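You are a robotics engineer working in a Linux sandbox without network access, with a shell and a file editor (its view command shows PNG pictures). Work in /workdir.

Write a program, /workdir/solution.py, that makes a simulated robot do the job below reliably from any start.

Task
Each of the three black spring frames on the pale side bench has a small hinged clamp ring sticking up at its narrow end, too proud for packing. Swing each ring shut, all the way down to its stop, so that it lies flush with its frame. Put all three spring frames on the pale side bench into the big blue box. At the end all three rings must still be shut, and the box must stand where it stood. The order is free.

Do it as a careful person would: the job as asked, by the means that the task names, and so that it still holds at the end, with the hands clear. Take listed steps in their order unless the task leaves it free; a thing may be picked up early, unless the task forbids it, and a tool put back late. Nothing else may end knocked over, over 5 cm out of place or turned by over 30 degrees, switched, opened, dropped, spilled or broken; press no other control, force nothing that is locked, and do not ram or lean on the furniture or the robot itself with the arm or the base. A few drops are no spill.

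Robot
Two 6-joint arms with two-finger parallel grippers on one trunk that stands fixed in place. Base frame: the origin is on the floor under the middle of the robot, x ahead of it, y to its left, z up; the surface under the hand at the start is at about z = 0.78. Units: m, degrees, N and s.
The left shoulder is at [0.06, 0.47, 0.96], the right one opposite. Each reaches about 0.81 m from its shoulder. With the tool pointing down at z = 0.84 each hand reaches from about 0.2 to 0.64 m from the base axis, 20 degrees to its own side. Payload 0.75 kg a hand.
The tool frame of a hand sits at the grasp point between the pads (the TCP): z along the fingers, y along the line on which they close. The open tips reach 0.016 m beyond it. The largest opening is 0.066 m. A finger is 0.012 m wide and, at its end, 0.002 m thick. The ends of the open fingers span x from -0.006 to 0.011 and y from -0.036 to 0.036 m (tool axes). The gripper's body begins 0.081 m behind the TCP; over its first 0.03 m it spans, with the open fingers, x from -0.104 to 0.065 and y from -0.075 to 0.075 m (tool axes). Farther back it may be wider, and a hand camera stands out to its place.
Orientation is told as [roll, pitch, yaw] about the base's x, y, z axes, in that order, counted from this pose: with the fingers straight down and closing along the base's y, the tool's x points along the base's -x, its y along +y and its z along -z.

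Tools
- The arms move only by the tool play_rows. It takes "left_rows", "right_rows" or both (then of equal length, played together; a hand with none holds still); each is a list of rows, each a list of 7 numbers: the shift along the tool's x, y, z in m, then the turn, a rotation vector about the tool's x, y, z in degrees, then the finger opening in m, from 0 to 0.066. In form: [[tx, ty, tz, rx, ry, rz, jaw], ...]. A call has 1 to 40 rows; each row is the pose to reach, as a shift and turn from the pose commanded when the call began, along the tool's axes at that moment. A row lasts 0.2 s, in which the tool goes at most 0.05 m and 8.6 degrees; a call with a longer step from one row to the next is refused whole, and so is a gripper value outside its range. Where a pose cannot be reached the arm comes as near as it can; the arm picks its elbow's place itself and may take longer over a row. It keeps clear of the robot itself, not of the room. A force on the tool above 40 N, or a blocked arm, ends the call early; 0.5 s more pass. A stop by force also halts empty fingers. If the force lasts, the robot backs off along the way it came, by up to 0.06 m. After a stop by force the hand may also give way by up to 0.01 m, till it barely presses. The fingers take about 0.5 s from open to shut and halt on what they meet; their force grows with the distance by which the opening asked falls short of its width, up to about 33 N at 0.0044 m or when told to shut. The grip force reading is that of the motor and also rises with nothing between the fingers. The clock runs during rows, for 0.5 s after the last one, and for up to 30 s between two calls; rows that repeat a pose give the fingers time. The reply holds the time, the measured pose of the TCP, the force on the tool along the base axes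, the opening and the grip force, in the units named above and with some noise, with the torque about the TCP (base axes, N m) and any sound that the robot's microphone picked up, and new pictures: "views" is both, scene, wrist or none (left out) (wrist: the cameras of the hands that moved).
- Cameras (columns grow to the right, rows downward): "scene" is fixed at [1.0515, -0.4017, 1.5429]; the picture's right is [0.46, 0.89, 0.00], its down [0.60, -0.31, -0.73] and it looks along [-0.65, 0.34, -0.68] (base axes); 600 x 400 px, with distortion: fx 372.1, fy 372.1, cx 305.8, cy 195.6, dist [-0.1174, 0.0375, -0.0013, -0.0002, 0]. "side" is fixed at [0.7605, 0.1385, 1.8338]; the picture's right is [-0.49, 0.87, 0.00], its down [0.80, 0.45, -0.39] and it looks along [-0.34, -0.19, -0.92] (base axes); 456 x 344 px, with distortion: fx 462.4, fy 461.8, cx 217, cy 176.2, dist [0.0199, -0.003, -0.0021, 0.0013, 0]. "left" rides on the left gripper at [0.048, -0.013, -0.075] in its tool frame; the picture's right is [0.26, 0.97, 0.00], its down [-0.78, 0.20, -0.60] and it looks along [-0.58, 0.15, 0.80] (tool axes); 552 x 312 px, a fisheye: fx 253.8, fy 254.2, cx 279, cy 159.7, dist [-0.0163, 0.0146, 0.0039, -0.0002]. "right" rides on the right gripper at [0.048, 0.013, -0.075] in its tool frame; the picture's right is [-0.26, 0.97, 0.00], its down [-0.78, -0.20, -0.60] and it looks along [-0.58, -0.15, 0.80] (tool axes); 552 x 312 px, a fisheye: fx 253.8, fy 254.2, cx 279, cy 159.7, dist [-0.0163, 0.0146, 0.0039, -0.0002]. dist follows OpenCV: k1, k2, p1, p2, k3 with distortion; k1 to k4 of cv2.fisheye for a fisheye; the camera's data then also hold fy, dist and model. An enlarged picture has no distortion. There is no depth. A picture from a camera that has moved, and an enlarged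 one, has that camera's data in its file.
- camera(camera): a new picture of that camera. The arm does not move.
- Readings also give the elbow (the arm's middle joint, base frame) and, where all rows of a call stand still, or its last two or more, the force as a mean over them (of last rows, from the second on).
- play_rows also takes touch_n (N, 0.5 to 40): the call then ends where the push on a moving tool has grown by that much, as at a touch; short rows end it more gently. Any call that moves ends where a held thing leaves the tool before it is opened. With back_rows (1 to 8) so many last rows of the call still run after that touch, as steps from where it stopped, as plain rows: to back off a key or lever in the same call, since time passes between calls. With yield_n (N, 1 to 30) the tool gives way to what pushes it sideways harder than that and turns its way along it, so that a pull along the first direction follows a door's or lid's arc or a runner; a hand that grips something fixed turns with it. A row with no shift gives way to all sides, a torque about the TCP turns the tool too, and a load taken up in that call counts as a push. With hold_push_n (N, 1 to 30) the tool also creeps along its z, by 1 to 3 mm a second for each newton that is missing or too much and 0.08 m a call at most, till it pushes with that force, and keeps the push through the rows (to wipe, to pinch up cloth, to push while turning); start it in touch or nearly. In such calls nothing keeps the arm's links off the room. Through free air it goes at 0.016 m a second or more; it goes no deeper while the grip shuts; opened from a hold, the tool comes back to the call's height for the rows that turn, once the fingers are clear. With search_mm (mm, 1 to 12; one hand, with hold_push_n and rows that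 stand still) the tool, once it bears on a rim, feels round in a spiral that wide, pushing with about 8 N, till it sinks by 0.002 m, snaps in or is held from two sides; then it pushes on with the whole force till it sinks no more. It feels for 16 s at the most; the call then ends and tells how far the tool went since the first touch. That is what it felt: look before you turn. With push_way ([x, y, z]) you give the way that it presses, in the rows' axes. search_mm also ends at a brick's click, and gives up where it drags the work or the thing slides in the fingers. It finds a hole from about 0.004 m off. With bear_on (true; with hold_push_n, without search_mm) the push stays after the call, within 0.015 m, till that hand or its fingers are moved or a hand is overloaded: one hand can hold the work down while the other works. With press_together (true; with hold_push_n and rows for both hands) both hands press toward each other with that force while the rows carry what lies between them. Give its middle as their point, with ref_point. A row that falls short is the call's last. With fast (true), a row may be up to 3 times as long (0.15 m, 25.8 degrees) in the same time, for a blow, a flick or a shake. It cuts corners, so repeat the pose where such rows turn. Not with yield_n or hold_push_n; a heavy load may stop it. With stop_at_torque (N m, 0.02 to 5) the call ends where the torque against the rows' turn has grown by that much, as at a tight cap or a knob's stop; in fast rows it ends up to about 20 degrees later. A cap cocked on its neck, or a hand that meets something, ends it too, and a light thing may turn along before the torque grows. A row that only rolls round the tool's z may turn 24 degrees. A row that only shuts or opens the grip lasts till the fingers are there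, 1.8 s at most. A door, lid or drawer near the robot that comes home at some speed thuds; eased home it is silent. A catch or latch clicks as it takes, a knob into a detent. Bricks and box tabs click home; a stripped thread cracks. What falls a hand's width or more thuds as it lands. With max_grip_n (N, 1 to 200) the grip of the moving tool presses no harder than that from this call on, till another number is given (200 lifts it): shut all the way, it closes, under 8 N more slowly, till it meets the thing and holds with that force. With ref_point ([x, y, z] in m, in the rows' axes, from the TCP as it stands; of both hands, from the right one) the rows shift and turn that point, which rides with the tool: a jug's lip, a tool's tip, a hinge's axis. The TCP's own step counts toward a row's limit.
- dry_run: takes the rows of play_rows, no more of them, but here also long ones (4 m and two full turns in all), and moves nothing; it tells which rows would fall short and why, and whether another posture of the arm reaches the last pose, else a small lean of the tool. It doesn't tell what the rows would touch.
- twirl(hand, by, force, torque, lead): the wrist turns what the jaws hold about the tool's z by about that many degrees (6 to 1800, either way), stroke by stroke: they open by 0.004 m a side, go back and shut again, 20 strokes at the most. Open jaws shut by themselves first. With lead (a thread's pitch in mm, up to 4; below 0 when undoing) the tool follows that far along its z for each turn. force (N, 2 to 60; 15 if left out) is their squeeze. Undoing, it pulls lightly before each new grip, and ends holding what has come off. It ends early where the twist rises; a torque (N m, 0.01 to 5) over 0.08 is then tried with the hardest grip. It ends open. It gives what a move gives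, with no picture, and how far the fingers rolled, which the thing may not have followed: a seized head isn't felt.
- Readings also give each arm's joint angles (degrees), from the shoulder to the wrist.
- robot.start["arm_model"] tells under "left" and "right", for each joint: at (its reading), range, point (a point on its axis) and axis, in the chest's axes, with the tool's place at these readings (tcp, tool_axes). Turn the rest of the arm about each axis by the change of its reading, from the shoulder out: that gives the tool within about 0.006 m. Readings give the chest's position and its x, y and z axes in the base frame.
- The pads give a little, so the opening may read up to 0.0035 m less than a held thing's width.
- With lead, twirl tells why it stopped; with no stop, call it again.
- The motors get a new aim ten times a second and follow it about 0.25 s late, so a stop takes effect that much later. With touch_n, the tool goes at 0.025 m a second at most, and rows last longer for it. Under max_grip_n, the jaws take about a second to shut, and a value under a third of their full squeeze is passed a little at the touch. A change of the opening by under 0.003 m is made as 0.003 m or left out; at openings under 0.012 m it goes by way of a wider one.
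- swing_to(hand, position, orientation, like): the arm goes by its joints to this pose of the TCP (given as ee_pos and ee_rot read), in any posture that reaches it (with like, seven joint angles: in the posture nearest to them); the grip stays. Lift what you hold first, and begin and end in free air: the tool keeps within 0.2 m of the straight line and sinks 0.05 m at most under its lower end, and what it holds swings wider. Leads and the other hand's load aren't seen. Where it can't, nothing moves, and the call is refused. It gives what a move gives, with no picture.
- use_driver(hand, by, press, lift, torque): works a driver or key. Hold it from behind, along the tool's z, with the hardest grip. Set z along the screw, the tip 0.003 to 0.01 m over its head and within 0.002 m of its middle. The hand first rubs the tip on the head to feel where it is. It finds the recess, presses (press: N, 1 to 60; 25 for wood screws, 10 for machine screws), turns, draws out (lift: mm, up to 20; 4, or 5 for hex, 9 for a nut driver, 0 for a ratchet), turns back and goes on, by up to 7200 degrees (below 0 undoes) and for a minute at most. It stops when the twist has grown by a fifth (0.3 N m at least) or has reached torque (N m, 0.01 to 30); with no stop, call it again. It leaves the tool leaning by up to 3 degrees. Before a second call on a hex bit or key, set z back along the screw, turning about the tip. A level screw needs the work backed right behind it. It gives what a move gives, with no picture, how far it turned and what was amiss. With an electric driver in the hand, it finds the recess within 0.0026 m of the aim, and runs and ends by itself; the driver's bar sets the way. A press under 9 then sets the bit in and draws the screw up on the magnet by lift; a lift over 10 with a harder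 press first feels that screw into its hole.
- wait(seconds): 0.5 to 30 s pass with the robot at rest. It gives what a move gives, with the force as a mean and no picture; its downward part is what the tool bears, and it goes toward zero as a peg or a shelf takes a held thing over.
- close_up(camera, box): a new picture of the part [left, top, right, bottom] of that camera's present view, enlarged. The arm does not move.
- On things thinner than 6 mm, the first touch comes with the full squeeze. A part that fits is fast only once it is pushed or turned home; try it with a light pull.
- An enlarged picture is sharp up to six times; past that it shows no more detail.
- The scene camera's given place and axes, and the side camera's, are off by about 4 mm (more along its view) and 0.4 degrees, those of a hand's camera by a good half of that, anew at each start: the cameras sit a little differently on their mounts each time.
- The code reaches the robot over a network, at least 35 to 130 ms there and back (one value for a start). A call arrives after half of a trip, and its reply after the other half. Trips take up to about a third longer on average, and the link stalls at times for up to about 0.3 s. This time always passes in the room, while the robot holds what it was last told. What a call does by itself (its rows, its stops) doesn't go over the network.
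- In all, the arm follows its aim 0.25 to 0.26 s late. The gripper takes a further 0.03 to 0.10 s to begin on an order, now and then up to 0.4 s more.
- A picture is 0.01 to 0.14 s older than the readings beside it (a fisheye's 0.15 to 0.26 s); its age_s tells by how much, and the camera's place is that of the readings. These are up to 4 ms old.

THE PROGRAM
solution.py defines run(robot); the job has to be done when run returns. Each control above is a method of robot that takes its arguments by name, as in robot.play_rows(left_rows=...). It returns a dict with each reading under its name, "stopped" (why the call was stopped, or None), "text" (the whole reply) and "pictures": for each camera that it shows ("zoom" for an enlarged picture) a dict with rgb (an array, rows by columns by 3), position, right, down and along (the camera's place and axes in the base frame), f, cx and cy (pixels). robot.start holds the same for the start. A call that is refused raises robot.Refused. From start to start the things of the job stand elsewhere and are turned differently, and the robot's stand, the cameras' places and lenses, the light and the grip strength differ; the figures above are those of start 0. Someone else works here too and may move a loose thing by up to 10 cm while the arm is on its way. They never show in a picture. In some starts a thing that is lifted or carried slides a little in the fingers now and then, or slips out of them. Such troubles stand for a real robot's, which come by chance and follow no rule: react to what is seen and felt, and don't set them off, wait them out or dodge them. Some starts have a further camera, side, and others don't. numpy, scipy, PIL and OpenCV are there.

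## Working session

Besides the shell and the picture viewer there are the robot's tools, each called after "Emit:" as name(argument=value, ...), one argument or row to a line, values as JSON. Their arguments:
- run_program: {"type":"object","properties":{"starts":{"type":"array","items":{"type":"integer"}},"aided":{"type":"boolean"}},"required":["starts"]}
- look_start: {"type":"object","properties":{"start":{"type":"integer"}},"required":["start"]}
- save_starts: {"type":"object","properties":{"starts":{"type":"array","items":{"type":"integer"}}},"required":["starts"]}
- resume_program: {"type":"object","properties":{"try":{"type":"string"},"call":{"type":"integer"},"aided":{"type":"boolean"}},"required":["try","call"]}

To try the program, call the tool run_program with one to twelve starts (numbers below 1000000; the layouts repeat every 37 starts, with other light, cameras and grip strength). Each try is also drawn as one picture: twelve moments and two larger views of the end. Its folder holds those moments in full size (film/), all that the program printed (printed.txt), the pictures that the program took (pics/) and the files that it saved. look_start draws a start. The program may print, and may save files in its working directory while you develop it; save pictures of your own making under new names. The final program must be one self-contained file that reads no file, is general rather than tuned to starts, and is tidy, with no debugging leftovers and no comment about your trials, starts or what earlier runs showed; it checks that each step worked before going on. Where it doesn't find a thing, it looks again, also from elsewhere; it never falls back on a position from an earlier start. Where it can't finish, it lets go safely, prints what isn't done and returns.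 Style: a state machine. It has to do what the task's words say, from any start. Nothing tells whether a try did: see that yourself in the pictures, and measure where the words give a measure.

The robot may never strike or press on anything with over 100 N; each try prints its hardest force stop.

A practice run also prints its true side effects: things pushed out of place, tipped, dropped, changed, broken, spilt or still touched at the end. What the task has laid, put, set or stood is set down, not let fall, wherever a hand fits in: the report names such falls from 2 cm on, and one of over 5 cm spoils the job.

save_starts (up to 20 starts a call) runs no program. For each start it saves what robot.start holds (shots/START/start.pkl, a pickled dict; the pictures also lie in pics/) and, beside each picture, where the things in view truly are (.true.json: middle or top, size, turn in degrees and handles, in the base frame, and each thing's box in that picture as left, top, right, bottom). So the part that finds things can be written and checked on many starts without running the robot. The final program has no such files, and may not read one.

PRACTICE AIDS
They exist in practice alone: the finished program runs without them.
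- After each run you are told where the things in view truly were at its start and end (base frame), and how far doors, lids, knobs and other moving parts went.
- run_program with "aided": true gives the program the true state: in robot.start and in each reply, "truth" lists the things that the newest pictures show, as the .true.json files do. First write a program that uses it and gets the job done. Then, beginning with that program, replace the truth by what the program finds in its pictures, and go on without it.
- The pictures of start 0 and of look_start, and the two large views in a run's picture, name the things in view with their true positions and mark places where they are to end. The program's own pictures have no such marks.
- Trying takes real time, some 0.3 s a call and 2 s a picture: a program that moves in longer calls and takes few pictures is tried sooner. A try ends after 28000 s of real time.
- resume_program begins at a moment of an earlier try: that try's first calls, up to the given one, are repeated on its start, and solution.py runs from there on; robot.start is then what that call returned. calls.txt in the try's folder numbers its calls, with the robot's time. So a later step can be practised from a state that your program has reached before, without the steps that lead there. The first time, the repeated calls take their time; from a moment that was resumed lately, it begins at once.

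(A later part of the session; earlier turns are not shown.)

```bash
cd /workdir && ls -la . src && cat src/a_geom.py src/b_vision.py
```

```text
.:
total 38948
drwxr-xr-x  8 agent agent    4096 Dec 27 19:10 .
drwxr-xr-x 22 root  root     4096 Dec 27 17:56 ..
-rw-r--r--  1 agent agent     776 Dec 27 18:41 an1.py
-rw-r--r--  1 agent agent     580 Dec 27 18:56 an2.py
-rw-r--r--  1 agent agent    1478 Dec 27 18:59 an3.py
-rw-r--r--  1 agent agent     766 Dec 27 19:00 an4.py
-rw-r--r--  1 agent agent    1193 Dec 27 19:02 an5.py
-rw-r--r--  1 agent agent     933 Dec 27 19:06 an6.py
-rw-r--r--  1 agent agent    1000 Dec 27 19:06 an7.py
-rw-r--r--  1 agent agent    1254 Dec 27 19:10 an8.py
-rw-r--r--  1 agent agent    4013 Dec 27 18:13 ba.py
-rw-r--r--  1 agent agent   33448 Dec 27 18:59 cal2.pkl
-rw-r--r--  1 agent agent   34896 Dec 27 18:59 cal5.pkl
-rw-r--r--  1 agent agent     431 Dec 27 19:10 calx2.pkl
-rw-r--r--  1 agent agent     431 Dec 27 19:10 calx5.pkl
-rw-r--r--  1 agent agent 9893816 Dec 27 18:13 cams_ba.pkl
-rw-r--r--  1 agent agent     948 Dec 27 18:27 dev.py
-rw-r--r--  1 agent agent    1386 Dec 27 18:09 ex1.py
-rw-r--r--  1 agent agent    1076 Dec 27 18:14 ex2.py
-rw-r--r--  1 agent agent    1157 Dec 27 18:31 ex3.py
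-rw-r--r--  1 agent agent    1007 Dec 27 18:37 ex4.py
-rw-r--r--  1 agent agent    2101 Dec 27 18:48 ex5.py
-rw-r--r--  1 agent agent    1176 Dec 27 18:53 ex6.py
-rw-r--r--  1 agent agent     546 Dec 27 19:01 ex7.py
-rw-r--r--  1 agent agent     441 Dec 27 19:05 ex8.py
-rw-r--r--  1 agent agent    1883 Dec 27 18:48 exlib.py
-rw-r--r--  1 agent agent    1447 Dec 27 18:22 fit1.py
-rw-r--r--  1 agent agent 9896522 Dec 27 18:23 fit2.pkl
-rw-r--r--  1 agent agent    6422 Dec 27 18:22 fit2.py
-rw-r--r--  1 agent agent 9896558 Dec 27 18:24 fit3.pkl
-rw-r--r--  1 agent agent    6199 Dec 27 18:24 fit3.py
-rw-r--r--  1 agent agent 9896558 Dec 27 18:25 fit4.pkl
-rw-r--r--  1 agent agent     987 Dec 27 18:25 fit4.py
-rw-r--r--  1 agent agent    2563 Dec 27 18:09 lib0.py
-rw-r--r--  1 agent agent     496 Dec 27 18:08 mont.py
-rw-r--r--  1 agent agent    1697 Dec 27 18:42 pack1.py
drwxr-xr-x  2 agent agent    4096 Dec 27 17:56 pics
-rw-r--r--  1 agent agent    1692 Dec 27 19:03 reach1.py
-rw-r--r--  1 agent agent    3106 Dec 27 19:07 reach2.py
drwxr-xr-x 15 agent agent    4096 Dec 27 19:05 runs
drwxr-xr-x 43 agent agent    4096 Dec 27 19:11 shots
-rw-r--r--  1 agent agent   29089 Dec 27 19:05 solution.py
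drwxr-xr-x  2 agent agent    4096 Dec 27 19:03 src
drwxr-xr-x  3 agent agent    4096 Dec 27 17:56 start0
-rw-r--r--  1 agent agent     818 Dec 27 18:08 summ.py
-rw-r--r--  1 agent agent     671 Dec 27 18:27 t1.py
-rw-r--r--  1 agent agent     622 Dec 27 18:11 tile.py
-rw-r--r--  1 agent agent     540 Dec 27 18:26 truth.py
drwxr-xr-x  2 agent agent    4096 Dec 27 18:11 v

src:
total 44
drwxr-xr-x 2 agent agent  4096 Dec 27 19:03 .
drwxr-xr-x 8 agent agent  4096 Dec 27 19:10 ..
-rw-r--r-- 1 agent agent  5933 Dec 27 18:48 a_geom.py
-rw-r--r-- 1 agent agent 11531 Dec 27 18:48 b_vision.py
-rw-r--r-- 1 agent agent  2503 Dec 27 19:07 d_arm.py
-rw-r--r-- 1 agent agent  4130 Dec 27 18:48 e_control.py
-rw-r--r-- 1 agent agent  2838 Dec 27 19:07 f_room.py
import itertools
from dataclasses import dataclass, field
from functools import cached_property

import cv2
import numpy as np
from scipy.interpolate import PchipInterpolator
from scipy.spatial import cKDTree
from scipy.spatial.transform import Rotation

MM = 0.001
BENCH_Z = 0.78
TOOL_DOWN = np.diag([-1.0, 1.0, -1.0])


# ---------------------------------------------------------------- poses

def pose(position=(0, 0, 0), rotation=np.eye(3)):
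    """A 4 x 4 pose, or an array of them."""
    matrix = np.zeros((*np.broadcast_shapes(np.shape(position)[:-1], rotation.shape[:-2]), 4, 4))
    matrix[..., :3, :3], matrix[..., :3, 3], matrix[..., 3, 3] = rotation, position, 1
    return matrix


def about(axis, radians):
    """The rotation about axis 0, 1 or 2 for one angle or an array of them."""
    i, j = (axis + 1) % 3, (axis + 2) % 3
    matrix = np.zeros((*np.shape(radians), 3, 3))
    matrix[..., axis, axis] = 1
    matrix[..., i, i] = matrix[..., j, j] = np.cos(radians)
    matrix[..., j, i], matrix[..., i, j] = np.sin(radians), -np.sin(radians)
    return matrix


def turn(axes, degrees):
    return Rotation.from_euler(axes, degrees, degrees=True).as_matrix()


def upright(x, y, yaw, z=BENCH_Z):
    return pose((x, y, z), turn("z", yaw))


def inverse(matrix):
    return pose(-matrix[:3, :3].T @ matrix[:3, 3], matrix[:3, :3].T)


def apply(matrix, points):
    """Points carried by one pose, or by each of an array of poses."""
    origin = matrix[:3, 3] if matrix.ndim == 2 else matrix[..., None, :3, 3]
    return np.asarray(points) @ np.swapaxes(matrix[..., :3, :3], -1, -2) + origin


def shifted(matrix, shift):
    return pose(matrix[:3, 3] + shift, matrix[:3, :3])


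def rotation_vector(rotation):
    return Rotation.from_matrix(rotation).as_rotvec(degrees=True)


def from_vector(degrees):
    return Rotation.from_rotvec(degrees, degrees=True).as_matrix()


def yaw_of(matrix):
    return np.degrees(np.arctan2(matrix[1, 0] - matrix[0, 1], matrix[0, 0] + matrix[1, 1]))


def tilt_of(matrix):
    return np.degrees(np.arccos(np.clip(matrix[2, 2], -1, 1)))


def wrap(degrees):
    return (degrees + 180) % 360 - 180


def gap(a, b):
    """Distance and angle between two poses."""
    return (np.linalg.norm(a[:3, 3] - b[:3, 3]),
            np.linalg.norm(rotation_vector(a[:3, :3].T @ b[:3, :3])))


def blend(a, b, share):
    change = rotation_vector(a[:3, :3].T @ b[:3, :3])
    return pose(a[:3, 3] + share * (b[:3, 3] - a[:3, 3]), a[:3, :3] @ from_vector(share * change))


def polyline(corners, spacing):
    corners = np.asarray(corners, float)
    return np.vstack([np.linspace(a, b, int(np.linalg.norm(b - a) / spacing) + 2)
                      for a, b in zip(corners, corners[1:])])


# ---------------------------------------------------------------- the spring frame
# Its own axes: x along the hinge, y toward the narrow end, z up from its feet.
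# The shape is a union of small spheres, rows of (x, y, z, radius).

PIVOT = np.array([0.0, 14.0, 74.0]) * MM
RING_UP = 85.0
SPRINGS = np.array([[33.1, 59.3], [-33.1, 59.3], [55.1, -59.1], [-55.1, -59.1]]) * MM
SPRING_PHASES = (141, 316, 90, 267)
COIL_TURNS = (0, 0.5, 0.75, 1, 1.25, 1.5, 2, 2.5, 3, 3.25, 3.5, 3.75, 4, 4.5)
COIL_RADII = (5.9, 5.9, 8.0, 13.5, 17.7, 19.6, 21.1, 21.4, 20.9, 19.4, 15.6, 8.9, 5.9, 5.7)
COIL_HEIGHTS = (1.0, 1.0, 1.0, 2.8, 6.0, 11.0, 22.6, 34.9, 46.6, 51.8, 55.4, 57.1, 56.5, 55.6)
RAIL = np.array([[47.0, -62.0, 64.1], [23.6, -38.7, 67.7], [22.6, -13.8, 70.8],
                 [22.8, 32.5, 70.4], [25.8, 58.2, 61.6]])


def spheres(centres, radius):
    return np.c_[centres, np.full(len(centres), radius)] * MM


def circle(radius, start=0, end=360, spacing=1.5):
    angles = np.radians(np.arange(start, end, np.degrees(spacing / radius)))
    return radius * np.c_[np.cos(angles), np.sin(angles)]


def body_shape():
    parts = []
    turns = np.linspace(0, COIL_TURNS[-1], 300)
    radii = PchipInterpolator(COIL_TURNS, COIL_RADII)(turns)
    heights = PchipInterpolator(COIL_TURNS, COIL_HEIGHTS)(turns)
    for (x, y), phase in zip(SPRINGS / MM, SPRING_PHASES):
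        angles = 2 * np.pi * turns + np.radians(phase)
        parts.append(spheres(np.c_[x + radii * np.cos(angles), y + radii * np.sin(angles), heights], 2))
        for radius, z in ((8.0, 64.1), (4.0, 65.5), (4.5, 60.0)):
            cap = circle(radius) + (x, y)
            parts.append(spheres(np.c_[cap, np.full(len(cap), z)], 2))
    across = np.linspace(-1, 1, 70)
    parts.append(spheres(np.c_[47 * across, 10.9 * across ** 2 - 66, np.full(70, 59.6)], 2))
    parts.append(spheres(polyline([(-29, 64.2, 60.6), (29, 64.2, 60.6)], 1.5), 2))
    parts.append(spheres(polyline([(-38, 14, 74), (38, 14, 74)], 2), 4))
    for side in (-1, 1):
        parts.append(spheres(polyline(RAIL * (side, 1, 1), 1.5), 2.8))
        for x in (21.5, 23.9):
            parts.append(spheres(polyline([(side * x, -5, 70.7), (side * x, 29, 70.5)], 2), 4))
        for x, radius in ((14.5, 11.8), (17.5, 11.8), (20.5, 11.8), (23.5, 11.8), (26.5, 11.8),
                          (28.5, 9.5), (31, 5.3), (33.5, 5.3), (36, 5.3), (39.2, 1.9)):
            disc = circle(radius, spacing=2) + PIVOT[1:] / MM
            parts.append(spheres(np.c_[np.full(len(disc), side * x), disc], 2))
    return np.vstack(parts)


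def ring_shape():
    """The shut ring, counted from the pivot."""
    band = circle(13.9, -55, 235, 1.2) + (0, 21.6)
    lugs = polyline([(9.3, -8), (9.3, 10)], 1.5)
    outline = np.vstack([band, lugs, lugs * (-1, 1)])
    return np.vstack([spheres(np.c_[outline, np.full(len(outline), z)], 1)
                      for z in np.linspace(-9.3, 9.3, 13)])


BODY, RING = body_shape(), ring_shape()
RADII = np.r_[BODY[:, 3], RING[:, 3]]
RADIUS_GROUPS = [np.flatnonzero(RADII == radius) for radius in np.unique(RADII)]


def frame_points(ring_angle):
    return np.vstack([BODY[:, :3], RING[:, :3] @ turn("x", ring_angle).T + PIVOT])


# ---------------------------------------------------------------- pictures

class View:
    """One picture with its camera; all places are as the robot reads them."""

    def __init__(self, picture):
        self.rgb = np.asarray(picture["rgb"])
        self.size = np.array(self.rgb.shape[1::-1])
        self.pose = pose(picture["position"],
                         np.c_[picture["right"], picture["down"], picture["along"]])
        self.focal = np.array([picture["f"], picture.get("fy", picture["f"])])
        self.centre = np.array([picture["cx"], picture["cy"]])
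        self.fisheye = picture.get("model") == "fisheye"
        self.dist = picture.get("dist", np.zeros(5))

    def project(self, points):
        """Pixels of these points, and the pixels per metre at each."""
        local = (np.atleast_2d(points) - self.pose[:3, 3]) @ self.pose[:3, :3]
        distance = np.linalg.norm(local, axis=1)
        if self.fisheye:
            off_axis = np.hypot(local[:, 0], local[:, 1]) + 1e-12
            angle = np.arctan2(off_axis, local[:, 2])
            bent = angle * np.polyval([*self.dist[3::-1], 1], np.minimum(angle, 1.6) ** 2)
            flat = local[:, :2] * (bent / off_axis)[:, None]
            scale = self.focal[0] / distance
        else:
            depth = np.maximum(local[:, 2], 1e-3)
            x, y = local[:, 0] / depth, local[:, 1] / depth
            k1, k2, p1, p2, k3 = self.dist
            r2 = np.minimum(x * x + y * y, 2.0)
            gain = 1 + r2 * (k1 + r2 * (k2 + r2 * k3))
            flat = np.c_[x * gain + 2 * p1 * x * y + p2 * (r2 + 2 * x * x),
                         y * gain + p1 * (r2 + 2 * y * y) + 2 * p2 * x * y]
            scale = self.focal[0] * np.sqrt(distance / depth) / depth
        return flat * self.focal + self.centre, scale

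    def shows(self, pixels, border=0):
        return np.all((pixels >= border) & (pixels <= self.size - 1 - border), axis=1)

    def sample(self, image, pixels, outside=0.0):
        values = np.full(len(pixels), outside, np.float32)
        seen = self.shows(pixels)
        columns, rows = np.round(pixels[seen]).astype(int).T
        values[seen] = image[rows, columns]
        return values

    @cached_property
    def brightness(self):
        return cv2.GaussianBlur(self.rgb.max(axis=2).astype(np.float32), (0, 0), 0.6)

    def darkness(self, width):
        """How much darker than its surroundings each thin thing is (0 to 1), and where that tells."""
        width = int(np.clip(width, 7, 121)) | 1
        kernel = cv2.getStructuringElement(cv2.MORPH_ELLIPSE, (width, width))
        ground = cv2.morphologyEx(self.brightness, cv2.MORPH_CLOSE, kernel)
        lit = ground > 0.45 * np.percentile(ground, 85)
        return np.clip((1 - self.brightness / (ground + 1)) / 0.6, 0, 1) * lit, lit

    @cached_property
    def edges(self):
        """Sub-pixel outline points of dark things, with normals toward the bright side."""
        window = np.ones((7, 7), np.uint8)
        high, low = cv2.dilate(self.brightness, window), cv2.erode(self.brightness, window)
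        level = self.brightness - (high + low) / 2
        strong = (low < 0.6 * high) & (high - low > 0.2 * np.percentile(self.brightness, 85))
        return crossings(level, strong, self.brightness)


def crossings(level, allowed, image):
    """Where level changes sign, and the direction in which image rises there."""
    slope = np.dstack([cv2.Sobel(image, cv2.CV_32F, 1, 0), cv2.Sobel(image, cv2.CV_32F, 0, 1)])
    points, normals = [], []
    for step, here, there in (((0, 1), level[:-1, :-1], level[1:, :-1]),
                              ((1, 0), level[:-1, :-1], level[:-1, 1:])):
        rows, columns = np.nonzero((here * there < 0) & allowed[:-1, :-1])
        share = here[rows, columns] / (here[rows, columns] - there[rows, columns])
        points.append(np.c_[columns, rows] + share[:, None] * step)
        normals.append(slope[rows, columns] + slope[rows + step[1], columns + step[0]])
    normals = np.vstack(normals)
    return np.vstack(points), normals / (np.linalg.norm(normals, axis=1, keepdims=True) + 1e-9)


def nudged(place, change, pivot):
    """A pose shifted by change[:3] and turned by change[3:6] about one of its own points."""
    centre = apply(place, pivot)
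    rotation = from_vector(change[3:6])
    return pose(centre + change[:3] - rotation @ centre, rotation) @ place


# ---------------------------------------------------------------- finding frames

FRAME_MIDDLE = np.array([0, 0, 0.05])
FREE_FIT = np.array([0.03, 0.03, 0.03, 6, 6, 10, 20])
STANDING_FIT = np.array([0.03, 0.03, 0.002, 0.3, 0.3, 10, 20])
PROBES = BODY[np.unique(np.round(BODY[:, :3] / 0.008), axis=0, return_index=True)[1], :3]


@dataclass
class Sighting:
    place: np.ndarray
    ring: float
    support: float = 0.0    # share of the visible outline that lies on an edge of the picture
    visible: float = 0.0    # share of the outline that can be seen at all

    @property
    def xy(self):
        return apply(self.place, PIVOT * (0, 0, 1))[:2]

    @property
    def sure(self):
        return self.support > 0.75 and self.visible > 0.3


def search_frames(view, low, high, count, floor=BENCH_Z):
    """The likeliest poses of standing frames whose middles lie between two corners."""
    pitch, rim, layer = 0.003, 36, 0.008
    xs, ys = (np.arange(a - rim * pitch, b + rim * pitch, pitch) for a, b in zip(low, high))
    grid = np.stack(np.meshgrid(xs, ys, indexing="ij"), axis=-1).reshape(-1, 2)
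    nearest = np.clip(view.pose[:2, 3], low, high)
    dark, _ = view.darkness(0.04 * view.project([*nearest, floor + 0.07])[1][0])
    layers = []
    for z in np.arange(0, 0.092, layer):
        pixels, _ = view.project(np.c_[grid, np.full(len(grid), floor + z)])
        plan = view.sample(dark, pixels).reshape(len(xs), len(ys))
        layers.append(cv2.GaussianBlur(plan, (0, 0), 0.9) - 0.9 * cv2.GaussianBlur(plan, (0, 0), 6))
    shape = np.array([len(xs), len(ys)]) - 2 * rim
    best, best_yaw = np.full(shape, -1.0, np.float32), np.zeros(shape)
    for yaw in range(0, 360, 5):
        cells = np.round(PROBES @ turn("z", yaw).T / (pitch, pitch, layer)).astype(int) + (rim, rim, 0)
        score = np.zeros(shape, np.float32)
        for i, j, k in cells:
            score += layers[k][i:i + shape[0], j:j + shape[1]]
        best_yaw[score > best] = yaw
        best = np.maximum(best, score)
    found = []
    for _ in range(count):
        i, j = np.unravel_index(np.argmax(best), shape)
        if best[i, j] < 0.04 * len(PROBES):
            break
        found.append(upright(xs[i + rim], ys[j + rim], best_yaw[i, j], floor))
        best[max(i - 8, 0):i + 9, max(j - 8, 0):j + 9] = -1
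    return found


def nearest_spheres(pixels, radii, points):
    """For each point its distance from the frame's outline and the sphere that forms it there."""
    distance, index = np.full(len(points), np.inf), np.zeros(len(points), int)
    for group in RADIUS_GROUPS:
        reach, member = cKDTree(pixels[group]).query(points)
        reach -= radii[group[member]]
        closer = reach < distance
        distance[closer], index[closer] = reach[closer], group[member[closer]]
    return distance, index


def silhouette(view, place, ring, part=slice(None)):
    pixels, scale = view.project(apply(place, frame_points(ring)[part]))
    mask = np.zeros(view.rgb.shape[:2], np.uint8)
    seen = view.shows(pixels, -20)
    for (u, v), radius in zip(np.round(pixels[seen] * 16), (scale * RADII[part])[seen] * 16):
        cv2.circle(mask, (int(u), int(v)), int(radius), 1, -1, cv2.LINE_8, 4)
    return mask


def fit_frame(view, place, ring, freedom=FREE_FIT, gates=(8, 8, 6, 6, 5, 4, 4, 3, 3, 2, 2, 1.5, 1.5, 1.2)):
    """Moves the model till its outline lies on the picture's edges."""
    def model(change, index=slice(None)):
        local = frame_points(ring + change[6])[index]
        pixels, scale = view.project(apply(nudged(place, change, FRAME_MIDDLE), local))
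        return pixels, scale * RADII[index]

    change, steps = np.zeros(7), np.diag([1e-4] * 3 + [0.05] * 4)
    pixels, _ = model(change)
    per_mm = view.project(apply(place, FRAME_MIDDLE))[1][0] * MM
    points, normals = view.edges
    near = cKDTree(pixels[::5]).query(points)[0] < 20 * per_mm
    thin = max(1, near.sum() // 2000)
    points, normals = points[near][::thin], normals[near][::thin]
    if len(points) < 60:
        return Sighting(place, ring)
    for gate in gates:
        gate = max(gate * per_mm, 1.2)
        pixels, radii = model(change)
        error, index = nearest_spheres(pixels, radii, points)
        outward = points - pixels[index]
        facing = np.sum(outward * normals, axis=1) > 0.5 * np.linalg.norm(outward, axis=1)
        used = facing & (np.abs(error) < gate)
        error, index, targets = error[used], index[used], points[used]
        slopes = []
        for step in steps:
            pixels, radii = model(change + step, index)
            slopes.append((np.linalg.norm(targets - pixels, axis=1) - radii - error) / step.sum())
        slopes = np.array(slopes)
        weighted = slopes / (1 + (2 * error / gate) ** 2) / gate ** 2
        change -= 1.3 * np.linalg.solve(weighted @ slopes.T + np.diag(freedom ** -2.0),
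                                        weighted @ error + change / freedom ** 2)
    return judge(view, nudged(place, change, FRAME_MIDDLE), ring + change[6])


def judge(view, place, ring):
    mask = silhouette(view, place, ring).astype(np.float32)
    soft = cv2.GaussianBlur(mask, (0, 0), 0.7)
    outline, inward = crossings(soft - 0.5, np.ones(mask.shape, bool), soft)
    pixels, scale = view.project(apply(place, PROBES))
    _, lit = view.darkness(0.04 * scale.mean())
    clear = view.sample(cv2.erode(lit.astype(np.uint8), np.ones((5, 5))), outline) > 0
    points, normals = view.edges
    if clear.sum() < 60 or not len(points):
        return Sighting(place, ring)
    distance, index = cKDTree(points).query(outline[clear])
    met = (distance < max(1.3, 0.8 * MM * scale.mean())) & (np.sum(normals[index] * inward[clear], axis=1) < -0.5)
    return Sighting(place, ring, met.mean(), clear.mean() * view.shows(pixels).mean())


def ring_angle(view, place):
    """The ring's angle that best explains the dark pixels round the hinge."""
    dark, lit = view.darkness(0.05 * view.project(apply(place, PIVOT))[1][0])
    evidence = (dark - 0.5) * lit * (1 - silhouette(view, place, 0, slice(len(BODY))))
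    angles = np.arange(-4, 105, 6.0)
    scores = [np.sum(evidence * silhouette(view, place, angle, slice(len(BODY), None))) for angle in angles]
    return angles[np.argmax(scores)]


def sight_frame(view, guess, ring, freedom=FREE_FIT):
    """Pose and ring angle of a frame that is within a centimetre or so of the guess."""
    rough = fit_frame(view, guess, ring, freedom)
    if rough.support < 0.4:
        return rough
    return fit_frame(view, rough.place, ring_angle(view, rough.place), freedom, (3, 2, 2, 1.5, 1.5, 1.2, 1, 1))


def sight_frames(view, low, high, count, freedom=FREE_FIT, floor=BENCH_Z):
    """All frames that this picture shows between two corners, the surest first."""
    found = []
    for guess in search_frames(view, low, high, 3 * count + 1, floor):
        if len(found) < count and all(np.linalg.norm(guess[:2, 3] - other.xy) > 0.08 for other in found):
            sighting = sight_frame(view, guess, RING_UP, freedom)
            if sighting.sure:
                found.append(sighting)
    return found
```

```bash
cd /workdir && cat src/d_arm.py src/e_control.py src/f_room.py
```

```text
# ---------------------------------------------------------------- the arms

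OPEN = 0.066
ELBOW_OFFSET = 11.23
JOINT_LOW = np.array([-120, -60, 23, -150, 14, -168])
JOINT_HIGH = np.array([120, 66, 165, 150, 121, 168])


class Linkage:
    """Kinematics of one arm. Joints: swing, shoulder, elbow, forearm roll, wrist bend, wrist roll."""

    def __init__(self, model, chest):
        shoulder, elbow, wrist = (np.array(model["point"][k]) for k in (1, 3, 5))
        self.shoulder = shoulder + chest
        self.upper = np.linalg.norm(elbow - shoulder)
        self.fore = np.linalg.norm(wrist - elbow)
        self.hand = np.linalg.norm(model["tcp"] - wrist)

    def solve(self, tools):
        """The joints for one tool pose or an array of them, and whether each is in comfortable reach."""
        axes = tools[..., :3, :3]
        x, y, z = np.moveaxis(tools[..., :3, 3] - self.hand * axes[..., 2] - self.shoulder, -1, 0)
        bend = (x * x + y * y + z * z - self.upper ** 2 - self.fore ** 2) / (2 * self.upper * self.fore)
        bend = np.arccos(np.clip(bend, -1, 1))
        lean = np.arctan2(np.hypot(x, y), z) - np.arctan2(self.fore * np.sin(bend),
                                                          self.upper + self.fore * np.cos(bend))
        swing = np.arctan2(y, x)
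        wrist = np.swapaxes(about(2, swing) @ about(1, lean + bend), -1, -2) @ axes
        joints = np.degrees(np.stack([swing, lean, bend, np.arctan2(wrist[..., 1, 2], wrist[..., 0, 2]),
                                      np.arccos(np.clip(wrist[..., 2, 2], -1, 1)),
                                      np.arctan2(wrist[..., 2, 1], -wrist[..., 2, 0])], axis=-1))
        joints += (0, -ELBOW_OFFSET, ELBOW_OFFSET, 0, 0, 0)
        return joints, np.all((joints > JOINT_LOW) & (joints < JOINT_HIGH), axis=-1)

    def chain(self, joints):
        """Poses of forearm and wrist, both at the wrist's axis, and of the tool."""
        swing, shoulder, elbow, roll, bend, spin = np.moveaxis(np.radians(joints), -1, 0)
        upper = about(2, swing) @ about(1, shoulder + np.radians(ELBOW_OFFSET))
        fore = about(2, swing) @ about(1, shoulder + elbow) @ about(2, roll)
        wrist = fore @ about(1, bend)
        centre = self.shoulder + self.upper * upper[..., 2] + self.fore * fore[..., 2]
        return (pose(centre, fore), pose(centre, wrist),
                pose(centre + self.hand * wrist[..., 2], wrist @ about(2, spin)))

    def tool(self, joints):
        return self.chain(joints)[2]


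ROW_SHIFT, ROW_TURN, ROWS_PER_CALL = 0.046, 8.0, 40


def steps_between(a, b, shift, angle):
    distance, turned = gap(a, b)
    count = int(max(1, np.ceil(distance / shift), np.ceil(turned / angle)))
    return [blend(a, b, k / count) for k in range(1, count + 1)]


class Arm:
    """Drives one arm along joint paths, leading each joint by as much as friction holds it back."""

    def __init__(self, robot, name):
        self.robot, self.name, self.reading = robot, name, robot.start
        self.linkage = Linkage(robot.start["arm_model"][name], np.array(robot.start["chest position"]))
        self.command, self.jaw = self.tool, OPEN
        self.way = np.ones(6, int)
        self.learnt = np.zeros((2, 6))

    def read(self, what):
        return self.reading[f"{self.name}_{what}"]

    @property
    def tool(self):
        return pose(self.read("ee_pos"), turn("xyz", self.read("ee_rot")) @ TOOL_DOWN)

    @property
    def joints(self):
        return self.linkage.solve(self.tool)[0]

    def swing(self, joints):
        tool = self.linkage.tool(joints)
        angles = Rotation.from_matrix(tool[:3, :3] @ TOOL_DOWN).as_euler("xyz", degrees=True)
        self.reading = self.robot.swing_to(hand=self.name, position=tool[:3, 3].tolist(),
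                                           orientation=angles.tolist())
        self.command = tool

    def lag(self, joints):
        """Where the joints come to rest beside their command, for the ways they last moved."""
        tool = self.linkage.tool(joints)
        reach = np.linalg.norm(apply(tool, (0, 0, -0.1))[:2] - self.linkage.shoulder[:2])
        falling = (0.2, 0.35 + 4.2 * reach, 0.85, 0.17, 0.25, 0.18)
        rising = (-0.15, 1.4 * reach - 0.46, -0.05, -0.19, -0.2, -0.16)
        return np.where(self.way, rising, falling) + self.learnt[self.way, range(6)]

    def play(self, commands, **options):
        """Sends these commanded poses as rows; tells whether all of them ran."""
        for first in range(0, len(commands), ROWS_PER_CALL):
            batch = commands[first:first + ROWS_PER_CALL]
            moves = [inverse(self.command) @ command for command in batch]
            rows = [[*move[:3, 3].tolist(), *rotation_vector(move[:3, :3]).tolist(), self.jaw] for move in moves]
            self.reading = self.robot.play_rows(**{f"{self.name}_rows": rows}, **options)
            self.command = batch[-1]
            if self.reading["stopped"]:
                print("STOP", self.reading["text"])
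                self.command = self.tool
                return False
        return True

    def follow(self, path, hold=0, **options):
        """One row for each set of joints in the path."""
        commands, turning_point = [self.command], self.joints
        for joints in path:
            moved = np.abs(joints - turning_point) > 0.1
            self.way = np.where(moved, joints > turning_point, self.way)
            turning_point = np.where(moved, joints, turning_point)
            commands += steps_between(commands[-1], self.linkage.tool(joints - self.lag(joints)), ROW_SHIFT, ROW_TURN)
        return self.play(commands[1:] + commands[-1:] * hold, **options)

    def settle(self, joints, tolerance=1.5 * MM, tries=3):
        """Works off what is left of the way to these joints, in free air."""
        for _ in range(tries):
            self.learnt[self.way, range(6)] += np.clip(self.joints - joints, -1, 1) * 0.8
            print("   settle", np.round((self.tool - self.linkage.tool(joints))[:3, 3] / MM, 1), np.round(self.joints - joints, 2), self.way)
            if gap(self.tool, self.linkage.tool(joints))[0] < tolerance or not self.follow([joints], hold=1):
                return

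    def grip(self, jaw, **options):
        self.jaw = jaw
        return self.play([self.command], **options)

    def line(self, tools, step=0.02):
        """The joint path along straight lines from here through these tool poses."""
        corners = [self.tool, *tools]
        poses = [tool for a, b in zip(corners, corners[1:]) for tool in steps_between(a, b, step, 6)]
        return self.linkage.solve(np.array(poses))[0]


# ---------------------------------------------------------------- keeping clear

def cuboid_edges(low, high, spacing):
    corners = np.array(list(itertools.product(*zip(low, high))), float)
    edges = [polyline(corners[[i, i | bit]], spacing) for i in range(8) for bit in (1, 2, 4) if not i & bit]
    return np.unique(np.vstack(edges), axis=0)


def hand_shape():
    finger = np.array([[2, 35, 12, 5], [6, 37, 0, 6], [11, 39, -15, 7], [16, 42, -32, 8],
                       [21, 44, -50, 10], [18, 45, -66, 10]]) * MM
    fingers = np.vstack([finger * (x, y, 1, 1) for x in (-1, 1) for y in (-1, 1)])
    rail = spheres(cuboid_edges((-24, -71, -97), (24, 71, -79), 15), 5)
    housing = spheres(cuboid_edges((-99, -17, -130), (-62, 17, -87), 20), 7)
    others = np.array([[53, -14, -82, 12], [53, 14, -82, 12], [0, 0, -116, 27]]) * MM
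    return fingers, np.vstack([rail, housing, others])


def link_shape(start, end, half_width, radius):
    return np.vstack([spheres(polyline([(0, y, start), (0, y, end)], 14), radius) for y in (-half_width, half_width)])


def coarse_frame():
    parts = [spheres([(x, y, z)], radius) for x, y in SPRINGS / MM
             for z, radius in ((9, 9), (22, 22), (35, 23.5), (58, 10))]
    parts.append(spheres(polyline([(-29, 14, 74), (29, 14, 74)], 20), 14))
    parts.append(spheres([(0, 36, 74), (-25, -30, 66), (25, -30, 66), (-18, -64, 60), (18, -64, 60)], 10))
    return np.vstack(parts)


FINGERS, PALM = hand_shape()
LOAD = coarse_frame()
WRIST = link_shape(10, 62, 13, 17)
FOREARM = np.vstack([link_shape(0, -90, 10, 20), spheres(polyline([(0, 0, -110), (0, 0, -260)], 25), 32)])
BOX_OUTER, BOX_INNER = np.array([0.2, 0.15]), np.array([0.185, 0.135])
BOX_FLOOR, BOX_RIM = 0.006, 0.18


def cuboid_distance(points, low, high):
    beyond = np.maximum(np.subtract(low, points), points - high)
    return np.linalg.norm(np.maximum(beyond, 0), axis=-1) + np.minimum(beyond.max(axis=-1), 0)


def wall_distance(points):
    """From points in the box's own axes to its walls."""
    sideways = np.maximum(cuboid_distance(points[..., :2], -BOX_OUTER, BOX_OUTER),
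                          np.min(BOX_INNER - np.abs(points[..., :2]), axis=-1))
    over = points[..., 2] - BOX_RIM
    return np.hypot(np.maximum(sideways, 0), np.maximum(over, 0)) + np.minimum(np.maximum(sideways, over), 0)


def arm_spheres(linkage, joints):
    shapes = (FOREARM, WRIST, PALM)
    points = [apply(link, shape[:, :3]) for link, shape in zip(linkage.chain(joints), shapes)]
    return np.concatenate(points, axis=-2), np.concatenate([shape[:, 3] for shape in shapes])


def grasp(tilt, facing=1):
    """The tool in a frame's axes, across both rails, leaning toward the wide end by tilt."""
    return pose((0, min(-21, -21 + 0.4 * tilt) * MM, 70 * MM), turn("x", tilt) @ turn("z", 90 * facing) @ TOOL_DOWN)
```

```bash
cd /workdir && cat exlib.py ex5.py ex6.py dev.py truth.py tile.py; cat reach2.py
```

```text
import pickle
np.set_printoptions(precision=3,suppress=True,linewidth=200)
def go(A,T,step=0.03,**kw):
    p=A.line([T],step); A.follow(p,**kw); A.settle(p[-1])
def look(A):
    return View(A.robot.camera(camera=A.name)['pictures'][A.name])
def info(A,tag='',F=None):
    r=A.reading;h=A.name; T=A.tool
    if F is not None: T=inverse(F)@T
    tip=apply(T,[0,0,0.016]); best=None
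    if r.get('truth'):
        p=A.tool[:3,3]
        near=lambda n:min([t for t in r['truth'] if t['name']==n],key=lambda t:np.linalg.norm(t['centre']-p),default=None)
        f,c=near('spring frame'),near('seat post clamp')
        best=(f and (f['centre'].tolist() if hasattr(f['centre'],'tolist') else f['centre'],f['yaw'],f['tilt']),c and c['now'])
    print(tag,'t',r['t'],'tip',np.round(tip*1000,1),'F',r[h+'_contact_force'],'w',r[h+'_gripper_width'],'g',r[h+'_grasp_force'],best)
def desc(g): return f"xy {np.round(g.xy,4)} z {g.place[2,3]:.4f} yaw {yaw_of(g.place):.1f} tilt {tilt_of(g.place):.1f} ring {g.ring:.1f} sup {g.support:.2f} vis {g.visible:.2f}"
def zoom(robot,cam,p,half=0.13):
    v=View(robot.start['pictures'][cam]); u,s=v.project(p); u=u[0]; r=half*s[0]
    return robot.close_up(camera=cam,box=[int(max(0,u[0]-r*1.3)),int(max(0,u[1]-r)),int(min(v.size[0],u[0]+r*1.3)),int(min(v.size[1],u[1]+r))])
def tool(F,tip,yaw=90,tilt=0):
    R=turn('z',yaw)@turn('y',-tilt)@TOOL_DOWN
    return F@pose(np.array(tip)*MM-0.016*R[:,2],R)
def park(A):
    sg=1 if A.name=='left' else -1
    A.swing(A.linkage.solve(pose((0.3,0.47*sg,1.13),TOOL_DOWN))[0])
def see(A,F):
    v=look(A); g=sight_frames(v,F[:2,3]-0.12,F[:2,3]+0.12,1)[0]; print(desc(g))
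    # level about the TCP
    z=g.place[:3,2]; ax=np.cross(z,[0,0,1]); Rc=from_vector(np.degrees(ax))
    p=A.tool[:3,3]; A.skew=Rc
    return pose(p+Rc@(g.place[:3,3]-p),Rc@g.place[:3,:3])
def rd(A,T): return pose(T[:3,3],A.skew.T@T[:3,:3])
def run(robot):
    A=Arm(robot,'right'); L=Arm(robot,'left'); park(L); park(A)
    F=upright(0.368,-0.171,-103)
    go(A,tool(F,(0,0,230))); go(A,tool(F,(0,0,160))); F=see(A,F)
    go(A,rd(A,tool(F,(0,-14,130)))); F=see(A,F); print(F[:3,3])
    A.grip(0.0)
    go(A,rd(A,tool(F,(0,-14,102)))); info(A,'start',F)
    A.follow(A.line([rd(A,tool(F,(0,30,102)))],0.006),hold=1); info(A,'pushed',F); zoom(robot,'scene',F[:3,3]+(0,0,0.06))
    p=A.line([rd(A,tool(F,(0,24,122))),rd(A,tool(F,(0,38,120)))],0.01); A.follow(p); A.settle(p[-1]); info(A,'over',F)
    for y,z in ((38,106),(43,98),(47,90),(49,82),(49,74)):
        A.follow(A.line([rd(A,tool(F,(0,y,z)))],0.003),hold=1); info(A,(y,z),F); zoom(robot,'scene',F[:3,3]+(0,0,0.06))
    A.follow(A.line([rd(A,tool(F,(0,49,125)))],0.01)); A.grip(OPEN)
    go(A,rd(A,tool(F,(0,-10,140)))); F=see(A,F)
    go(A,rd(A,tool(F,(0,-35,100),tilt=35))); F=see(A,F); zoom(robot,'scene',F[:3,3]+(0,0,0.06),0.2)
    go(A,rd(A,tool(F,(0,-12,85),tilt=35))); v=look(A); print(desc(sight_frame(v,F,0))); info(A,'pre',F)
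    A.follow(A.line([rd(A,tool(F,(0,-10,60),tilt=35))],0.005),hold=1); info(A,'down',F);  zoom(robot,'scene',F[:3,3]+(0,0,0.06))
    A.grip(0.0); info(A,'shut',F); v=look(A); g=sight_frame(v,F,0); print(desc(g)); H=inverse(A.tool)@g.place; print(H)
    q=A.joints; print('learnt',A.learnt)
    go(A,shifted(A.tool,(0,0,0.06)),0.01); info(A,'lifted',F); print('learnt',A.learnt)
    v=look(A); g=sight_frame(v,A.tool@H,0); print(desc(g)); print(inverse(A.tool)@g.place); zoom(robot,'scene',F[:3,3]+(0,0,0.1),0.18)
    go(A,shifted(A.tool,(0,0,0.14)),0.02); info(A,'lifted',F); print('learnt',A.learnt)
    v=look(A); g=sight_frame(v,A.tool@H,0); print(desc(g)); print(inverse(A.tool)@g.place)
    go(A,shifted(A.tool,(0,0,-0.17)),0.02); info(A,'low',F); print('learnt',A.learnt)
    for k in range(5):
        A.follow(A.line([rd(A,tool(F,(0,-10,78-8*k),tilt=35))],0.004),hold=1); info(A,78-8*k,F)
    A.grip(OPEN); robot.camera(camera='right'); info(A,'open',F)
    A.follow(A.line([shifted(A.tool,(0,0,0.08))],0.01)); info(A,'away',F); F=see(A,F)
def run(robot):
    rng=np.random.default_rng(1); log=[]
    A=Arm(robot,'right'); L=Arm(robot,'left'); park(L); park(A)
    fr=[t for t in robot.start['truth'] if t['name']=='spring frame' and t['centre'][2]<0.83]
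    for arm in (A,L):
        n=0; poses=[]
        while n<16:
            f=fr[rng.integers(len(fr))]; c=np.array(f['centre'])
            yaw=rng.uniform(-180,180); tilt=rng.uniform(-20,35)
            R=turn('z',yaw)@turn('y',-tilt)@TOOL_DOWN
            along=R@np.array([-0.5,0,0.86]); d=rng.uniform(0.2,0.3)
            p=c-d*along-R@np.array([0.048,0,-0.075])
            if p[2]<0.99: continue
            q,ok=arm.linkage.solve(pose(p,R))
            if not ok or arm.linkage.chain(q)[1][2]<1.08 or p[0]<0.22: continue
            poses.append(q); n+=1
        for q in sorted(poses,key=lambda q:q[5]):
            q0=arm.joints; k=int(np.abs(q-q0).max()/7)+2
            arm.follow(np.linspace(q0,q,k)[1:],hold=2)
            r=robot.camera(camera=arm.name)
            log.append((arm.name,arm.joints,arm.tool,r['pictures'][arm.name],r['truth'],arm.way.copy()))
        park(arm)
    pickle.dump((log,robot.start['arm_model']),open('log.pkl','wb'))
import glob,json,time,pickle,sys
exec(''.join(open(f).read() for f in sorted(glob.glob('/workdir/src/*.py'))))
from truth import load,truth
from tile import tile
def pic(path):
    c=json.load(open(path[:-4]+'.json')); c['rgb']=cv2.imread(path)[...,::-1].copy(); return c
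def overlay(view,sights,s=1.5):
    im=cv2.resize((255*(view.rgb[...,::-1]/255.)**0.8).astype('uint8'),None,fx=s,fy=s,interpolation=cv2.INTER_CUBIC)
    for g in sights:
        u,sc=view.project(apply(g.place,frame_points(g.ring))); m=np.zeros(im.shape[:2],np.uint8)
        for (x,y),q in zip((u+0.5)*s-0.5,sc*RADII*s):
            if abs(x)<5000 and abs(y)<5000: cv2.circle(m,(int(x*16),int(y*16)),int(q*16),255,-1,8,4)
        im[(m>0)&(cv2.erode(m,np.ones((3,3)))==0)]=(0,0,255)
    return im
def desc(g): return f"xy {np.round(g.xy,4)} z {g.place[2,3]:.4f} yaw {yaw_of(g.place):.1f} tilt {tilt_of(g.place):.1f} ring {g.ring:.1f} sup {g.support:.2f} vis {g.visible:.2f}"
import json,glob,pickle,numpy as np
def load(s): return pickle.load(open(f'/workdir/shots/{s}/start.pkl','rb'))
def truth(s):
    th={}
    for f in sorted(glob.glob(f'/workdir/shots/{s}/pics/*.true.json')):
        for t in json.load(open(f))['things']: th.setdefault((t['name'],tuple(t['centre'])),t)
    fr=sorted([(*t['centre'][:2],t['yaw']) for t in th.values() if t['name']=='spring frame' and t['centre'][2]<0.83],key=lambda a:a[1])
    bx=[(*t['centre'][:2],t['yaw']) for t in th.values() if 'box' in t['name']][0]
    return fr,bx
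import sys,cv2,numpy as np
def tile(ims,n,labels=None):
    h=max(i.shape[0] for i in ims); w=max(i.shape[1] for i in ims)
    out=[]
    for k,i in enumerate(ims):
        o=np.zeros((h,w,3),np.uint8); o[:i.shape[0],:i.shape[1]]=i
        if labels: cv2.putText(o,str(labels[k]),(4,16),0,0.5,(0,255,255),1)
        out.append(o)
    while len(out)%n: out.append(np.zeros((h,w,3),np.uint8))
    return np.vstack([np.hstack(out[i:i+n]) for i in range(0,len(out),n)])
if __name__=='__main__':
    fs=sys.argv[3:]
    cv2.imwrite(sys.argv[1],tile([cv2.imread(f) for f in fs],int(sys.argv[2]),[f.split('/')[-1] for f in fs]))
from dev import *
st=load(0); LK={h:Linkage(st['arm_model'][h],np.array(st['chest position'])) for h in ('left','right')}
GR=[(t,1) for t in (0,10,20,30,35,40,45,50,-15)]+[(t,-1) for t in (0,-15)]
HS=(0,0.012,0.028,0.042)
CELL=0.004; N=60
def maps():
    P=np.c_[frame_points(0),RADII]; ax=np.arange(-N,N+1)*CELL; top=np.zeros((2*N+1,)*2,np.float32); und=np.full_like(top,1)
    for x,y,z,r in P:
        m=np.ix_(np.abs(ax-x)<r+CELL/2,np.abs(ax-y)<r+CELL/2); top[m]=np.maximum(top[m],z+r); und[m]=np.minimum(und[m],z-r)
    X,Y=np.meshgrid(ax,ax,indexing='ij')
    for x,y in SPRINGS:
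        r=np.hypot(X-x,Y-y); m=r<0.0245; top[m]=np.maximum(top[m],np.interp(r[m],[0.018,0.0245],[0.058,0.045])); und[m]=np.minimum(und[m],np.interp(r[m],[0.012,0.02,0.0245],[0,0.007,0.02]))
    return top,und,np.c_[X[und<1],Y[und<1],und[und<1]]
top,und,U=maps(); U=U[::2]
def tables(tol):
    k=int(round(tol/CELL)); T=cv2.dilate(top,cv2.getStructuringElement(cv2.MORPH_ELLIPSE,(2*k+1,)*2)); T=np.pad(T,30)
    ring=np.hypot(U[:,0],U[:,1]-0.0356)<0.018; lift=np.zeros((36,2*N+1,2*N+1),np.float32); rl=lift-1
    for a in range(36):
        c=np.round((U@turn('z',10*a).T)[:,:2]/CELL).astype(int)+30
        for (i,j),z,r in zip(c,U[:,2],ring):
            o=rl if r else lift; np.maximum(o[a],T[i:i+2*N+1,j:j+2*N+1]-z,out=o[a])
    return lift,rl
def slots(B,margin=0.005):
    g=np.array(list(itertools.product(np.arange(-104,105,8)*MM,np.arange(-56,57,8)*MM,range(0,360,10))))
    P=pose(np.c_[g[:,:2],np.full(len(g),BOX_FLOOR)],about(2,np.radians(g[:,2])))
    c=(wall_distance(apply(P,LOAD[:,:3]))-LOAD[:,3]).min(1); g,P=g[c>0.005],P[c>0.005]
    need=np.full(len(g),9.)
    for h in HS:
      for L in LK.values():
        for gr in GR:
            i=np.flatnonzero(need>1); T=pose((0,0,h))@B@P[i]@grasp(*gr); q,ok=L.solve(T); ok&=L.solve(pose((0,0,0.06-h))@T)[1]
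            if not ok.any(): continue
            pts,r=arm_spheres(L,q[ok]); d=(wall_distance(apply(inverse(B),pts))-r).min(1); need[i[ok][d>margin]]=h
    return g[need<1],need[need<1]
def pair(g,lift,rl):
    # [i,j]: j set down after i
    d=g[None,:,:2]-g[:,None,:2]; c,s=np.cos(np.radians(g[:,2]))[:,None],np.sin(np.radians(g[:,2]))[:,None]
    x=np.clip(np.round((c*d[...,0]+s*d[...,1])/CELL).astype(int)+N,0,2*N); y=np.clip(np.round((-s*d[...,0]+c*d[...,1])/CELL).astype(int)+N,0,2*N)
    a=np.round((g[None,:,2]-g[:,None,2])/10).astype(int)%36
    return lift[a,x,y],rl[a,x,y]
if __name__=='__main__':
    lift,rl=tables(0.004); rng=np.random.default_rng(0)
    for s in range(int(sys.argv[1]),37,2):
        fr,bx=truth(s); g,need=slots(upright(*bx)); out=f'{s} {bx} n {[int((need<=h).sum()) for h in HS]}'
        for h in HS:
            i=np.flatnonzero(need<=h); i=rng.permutation(i)[:2500]
            if len(i)<2: out+=' | -'; continue
            l,r=pair(g[i],lift,rl); flat=((l<0.004)&(r<0)).astype(np.float32); nest=((l<0.032)&(r<0)).astype(np.float32)
            out+=f' | p{int(flat.any())} f{int(((flat@flat.T)*flat).any())} n{int(((nest@nest.T)*flat).any())} nn{int(((nest@nest.T)*nest).any())}'
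        print(out,flush=True)
```

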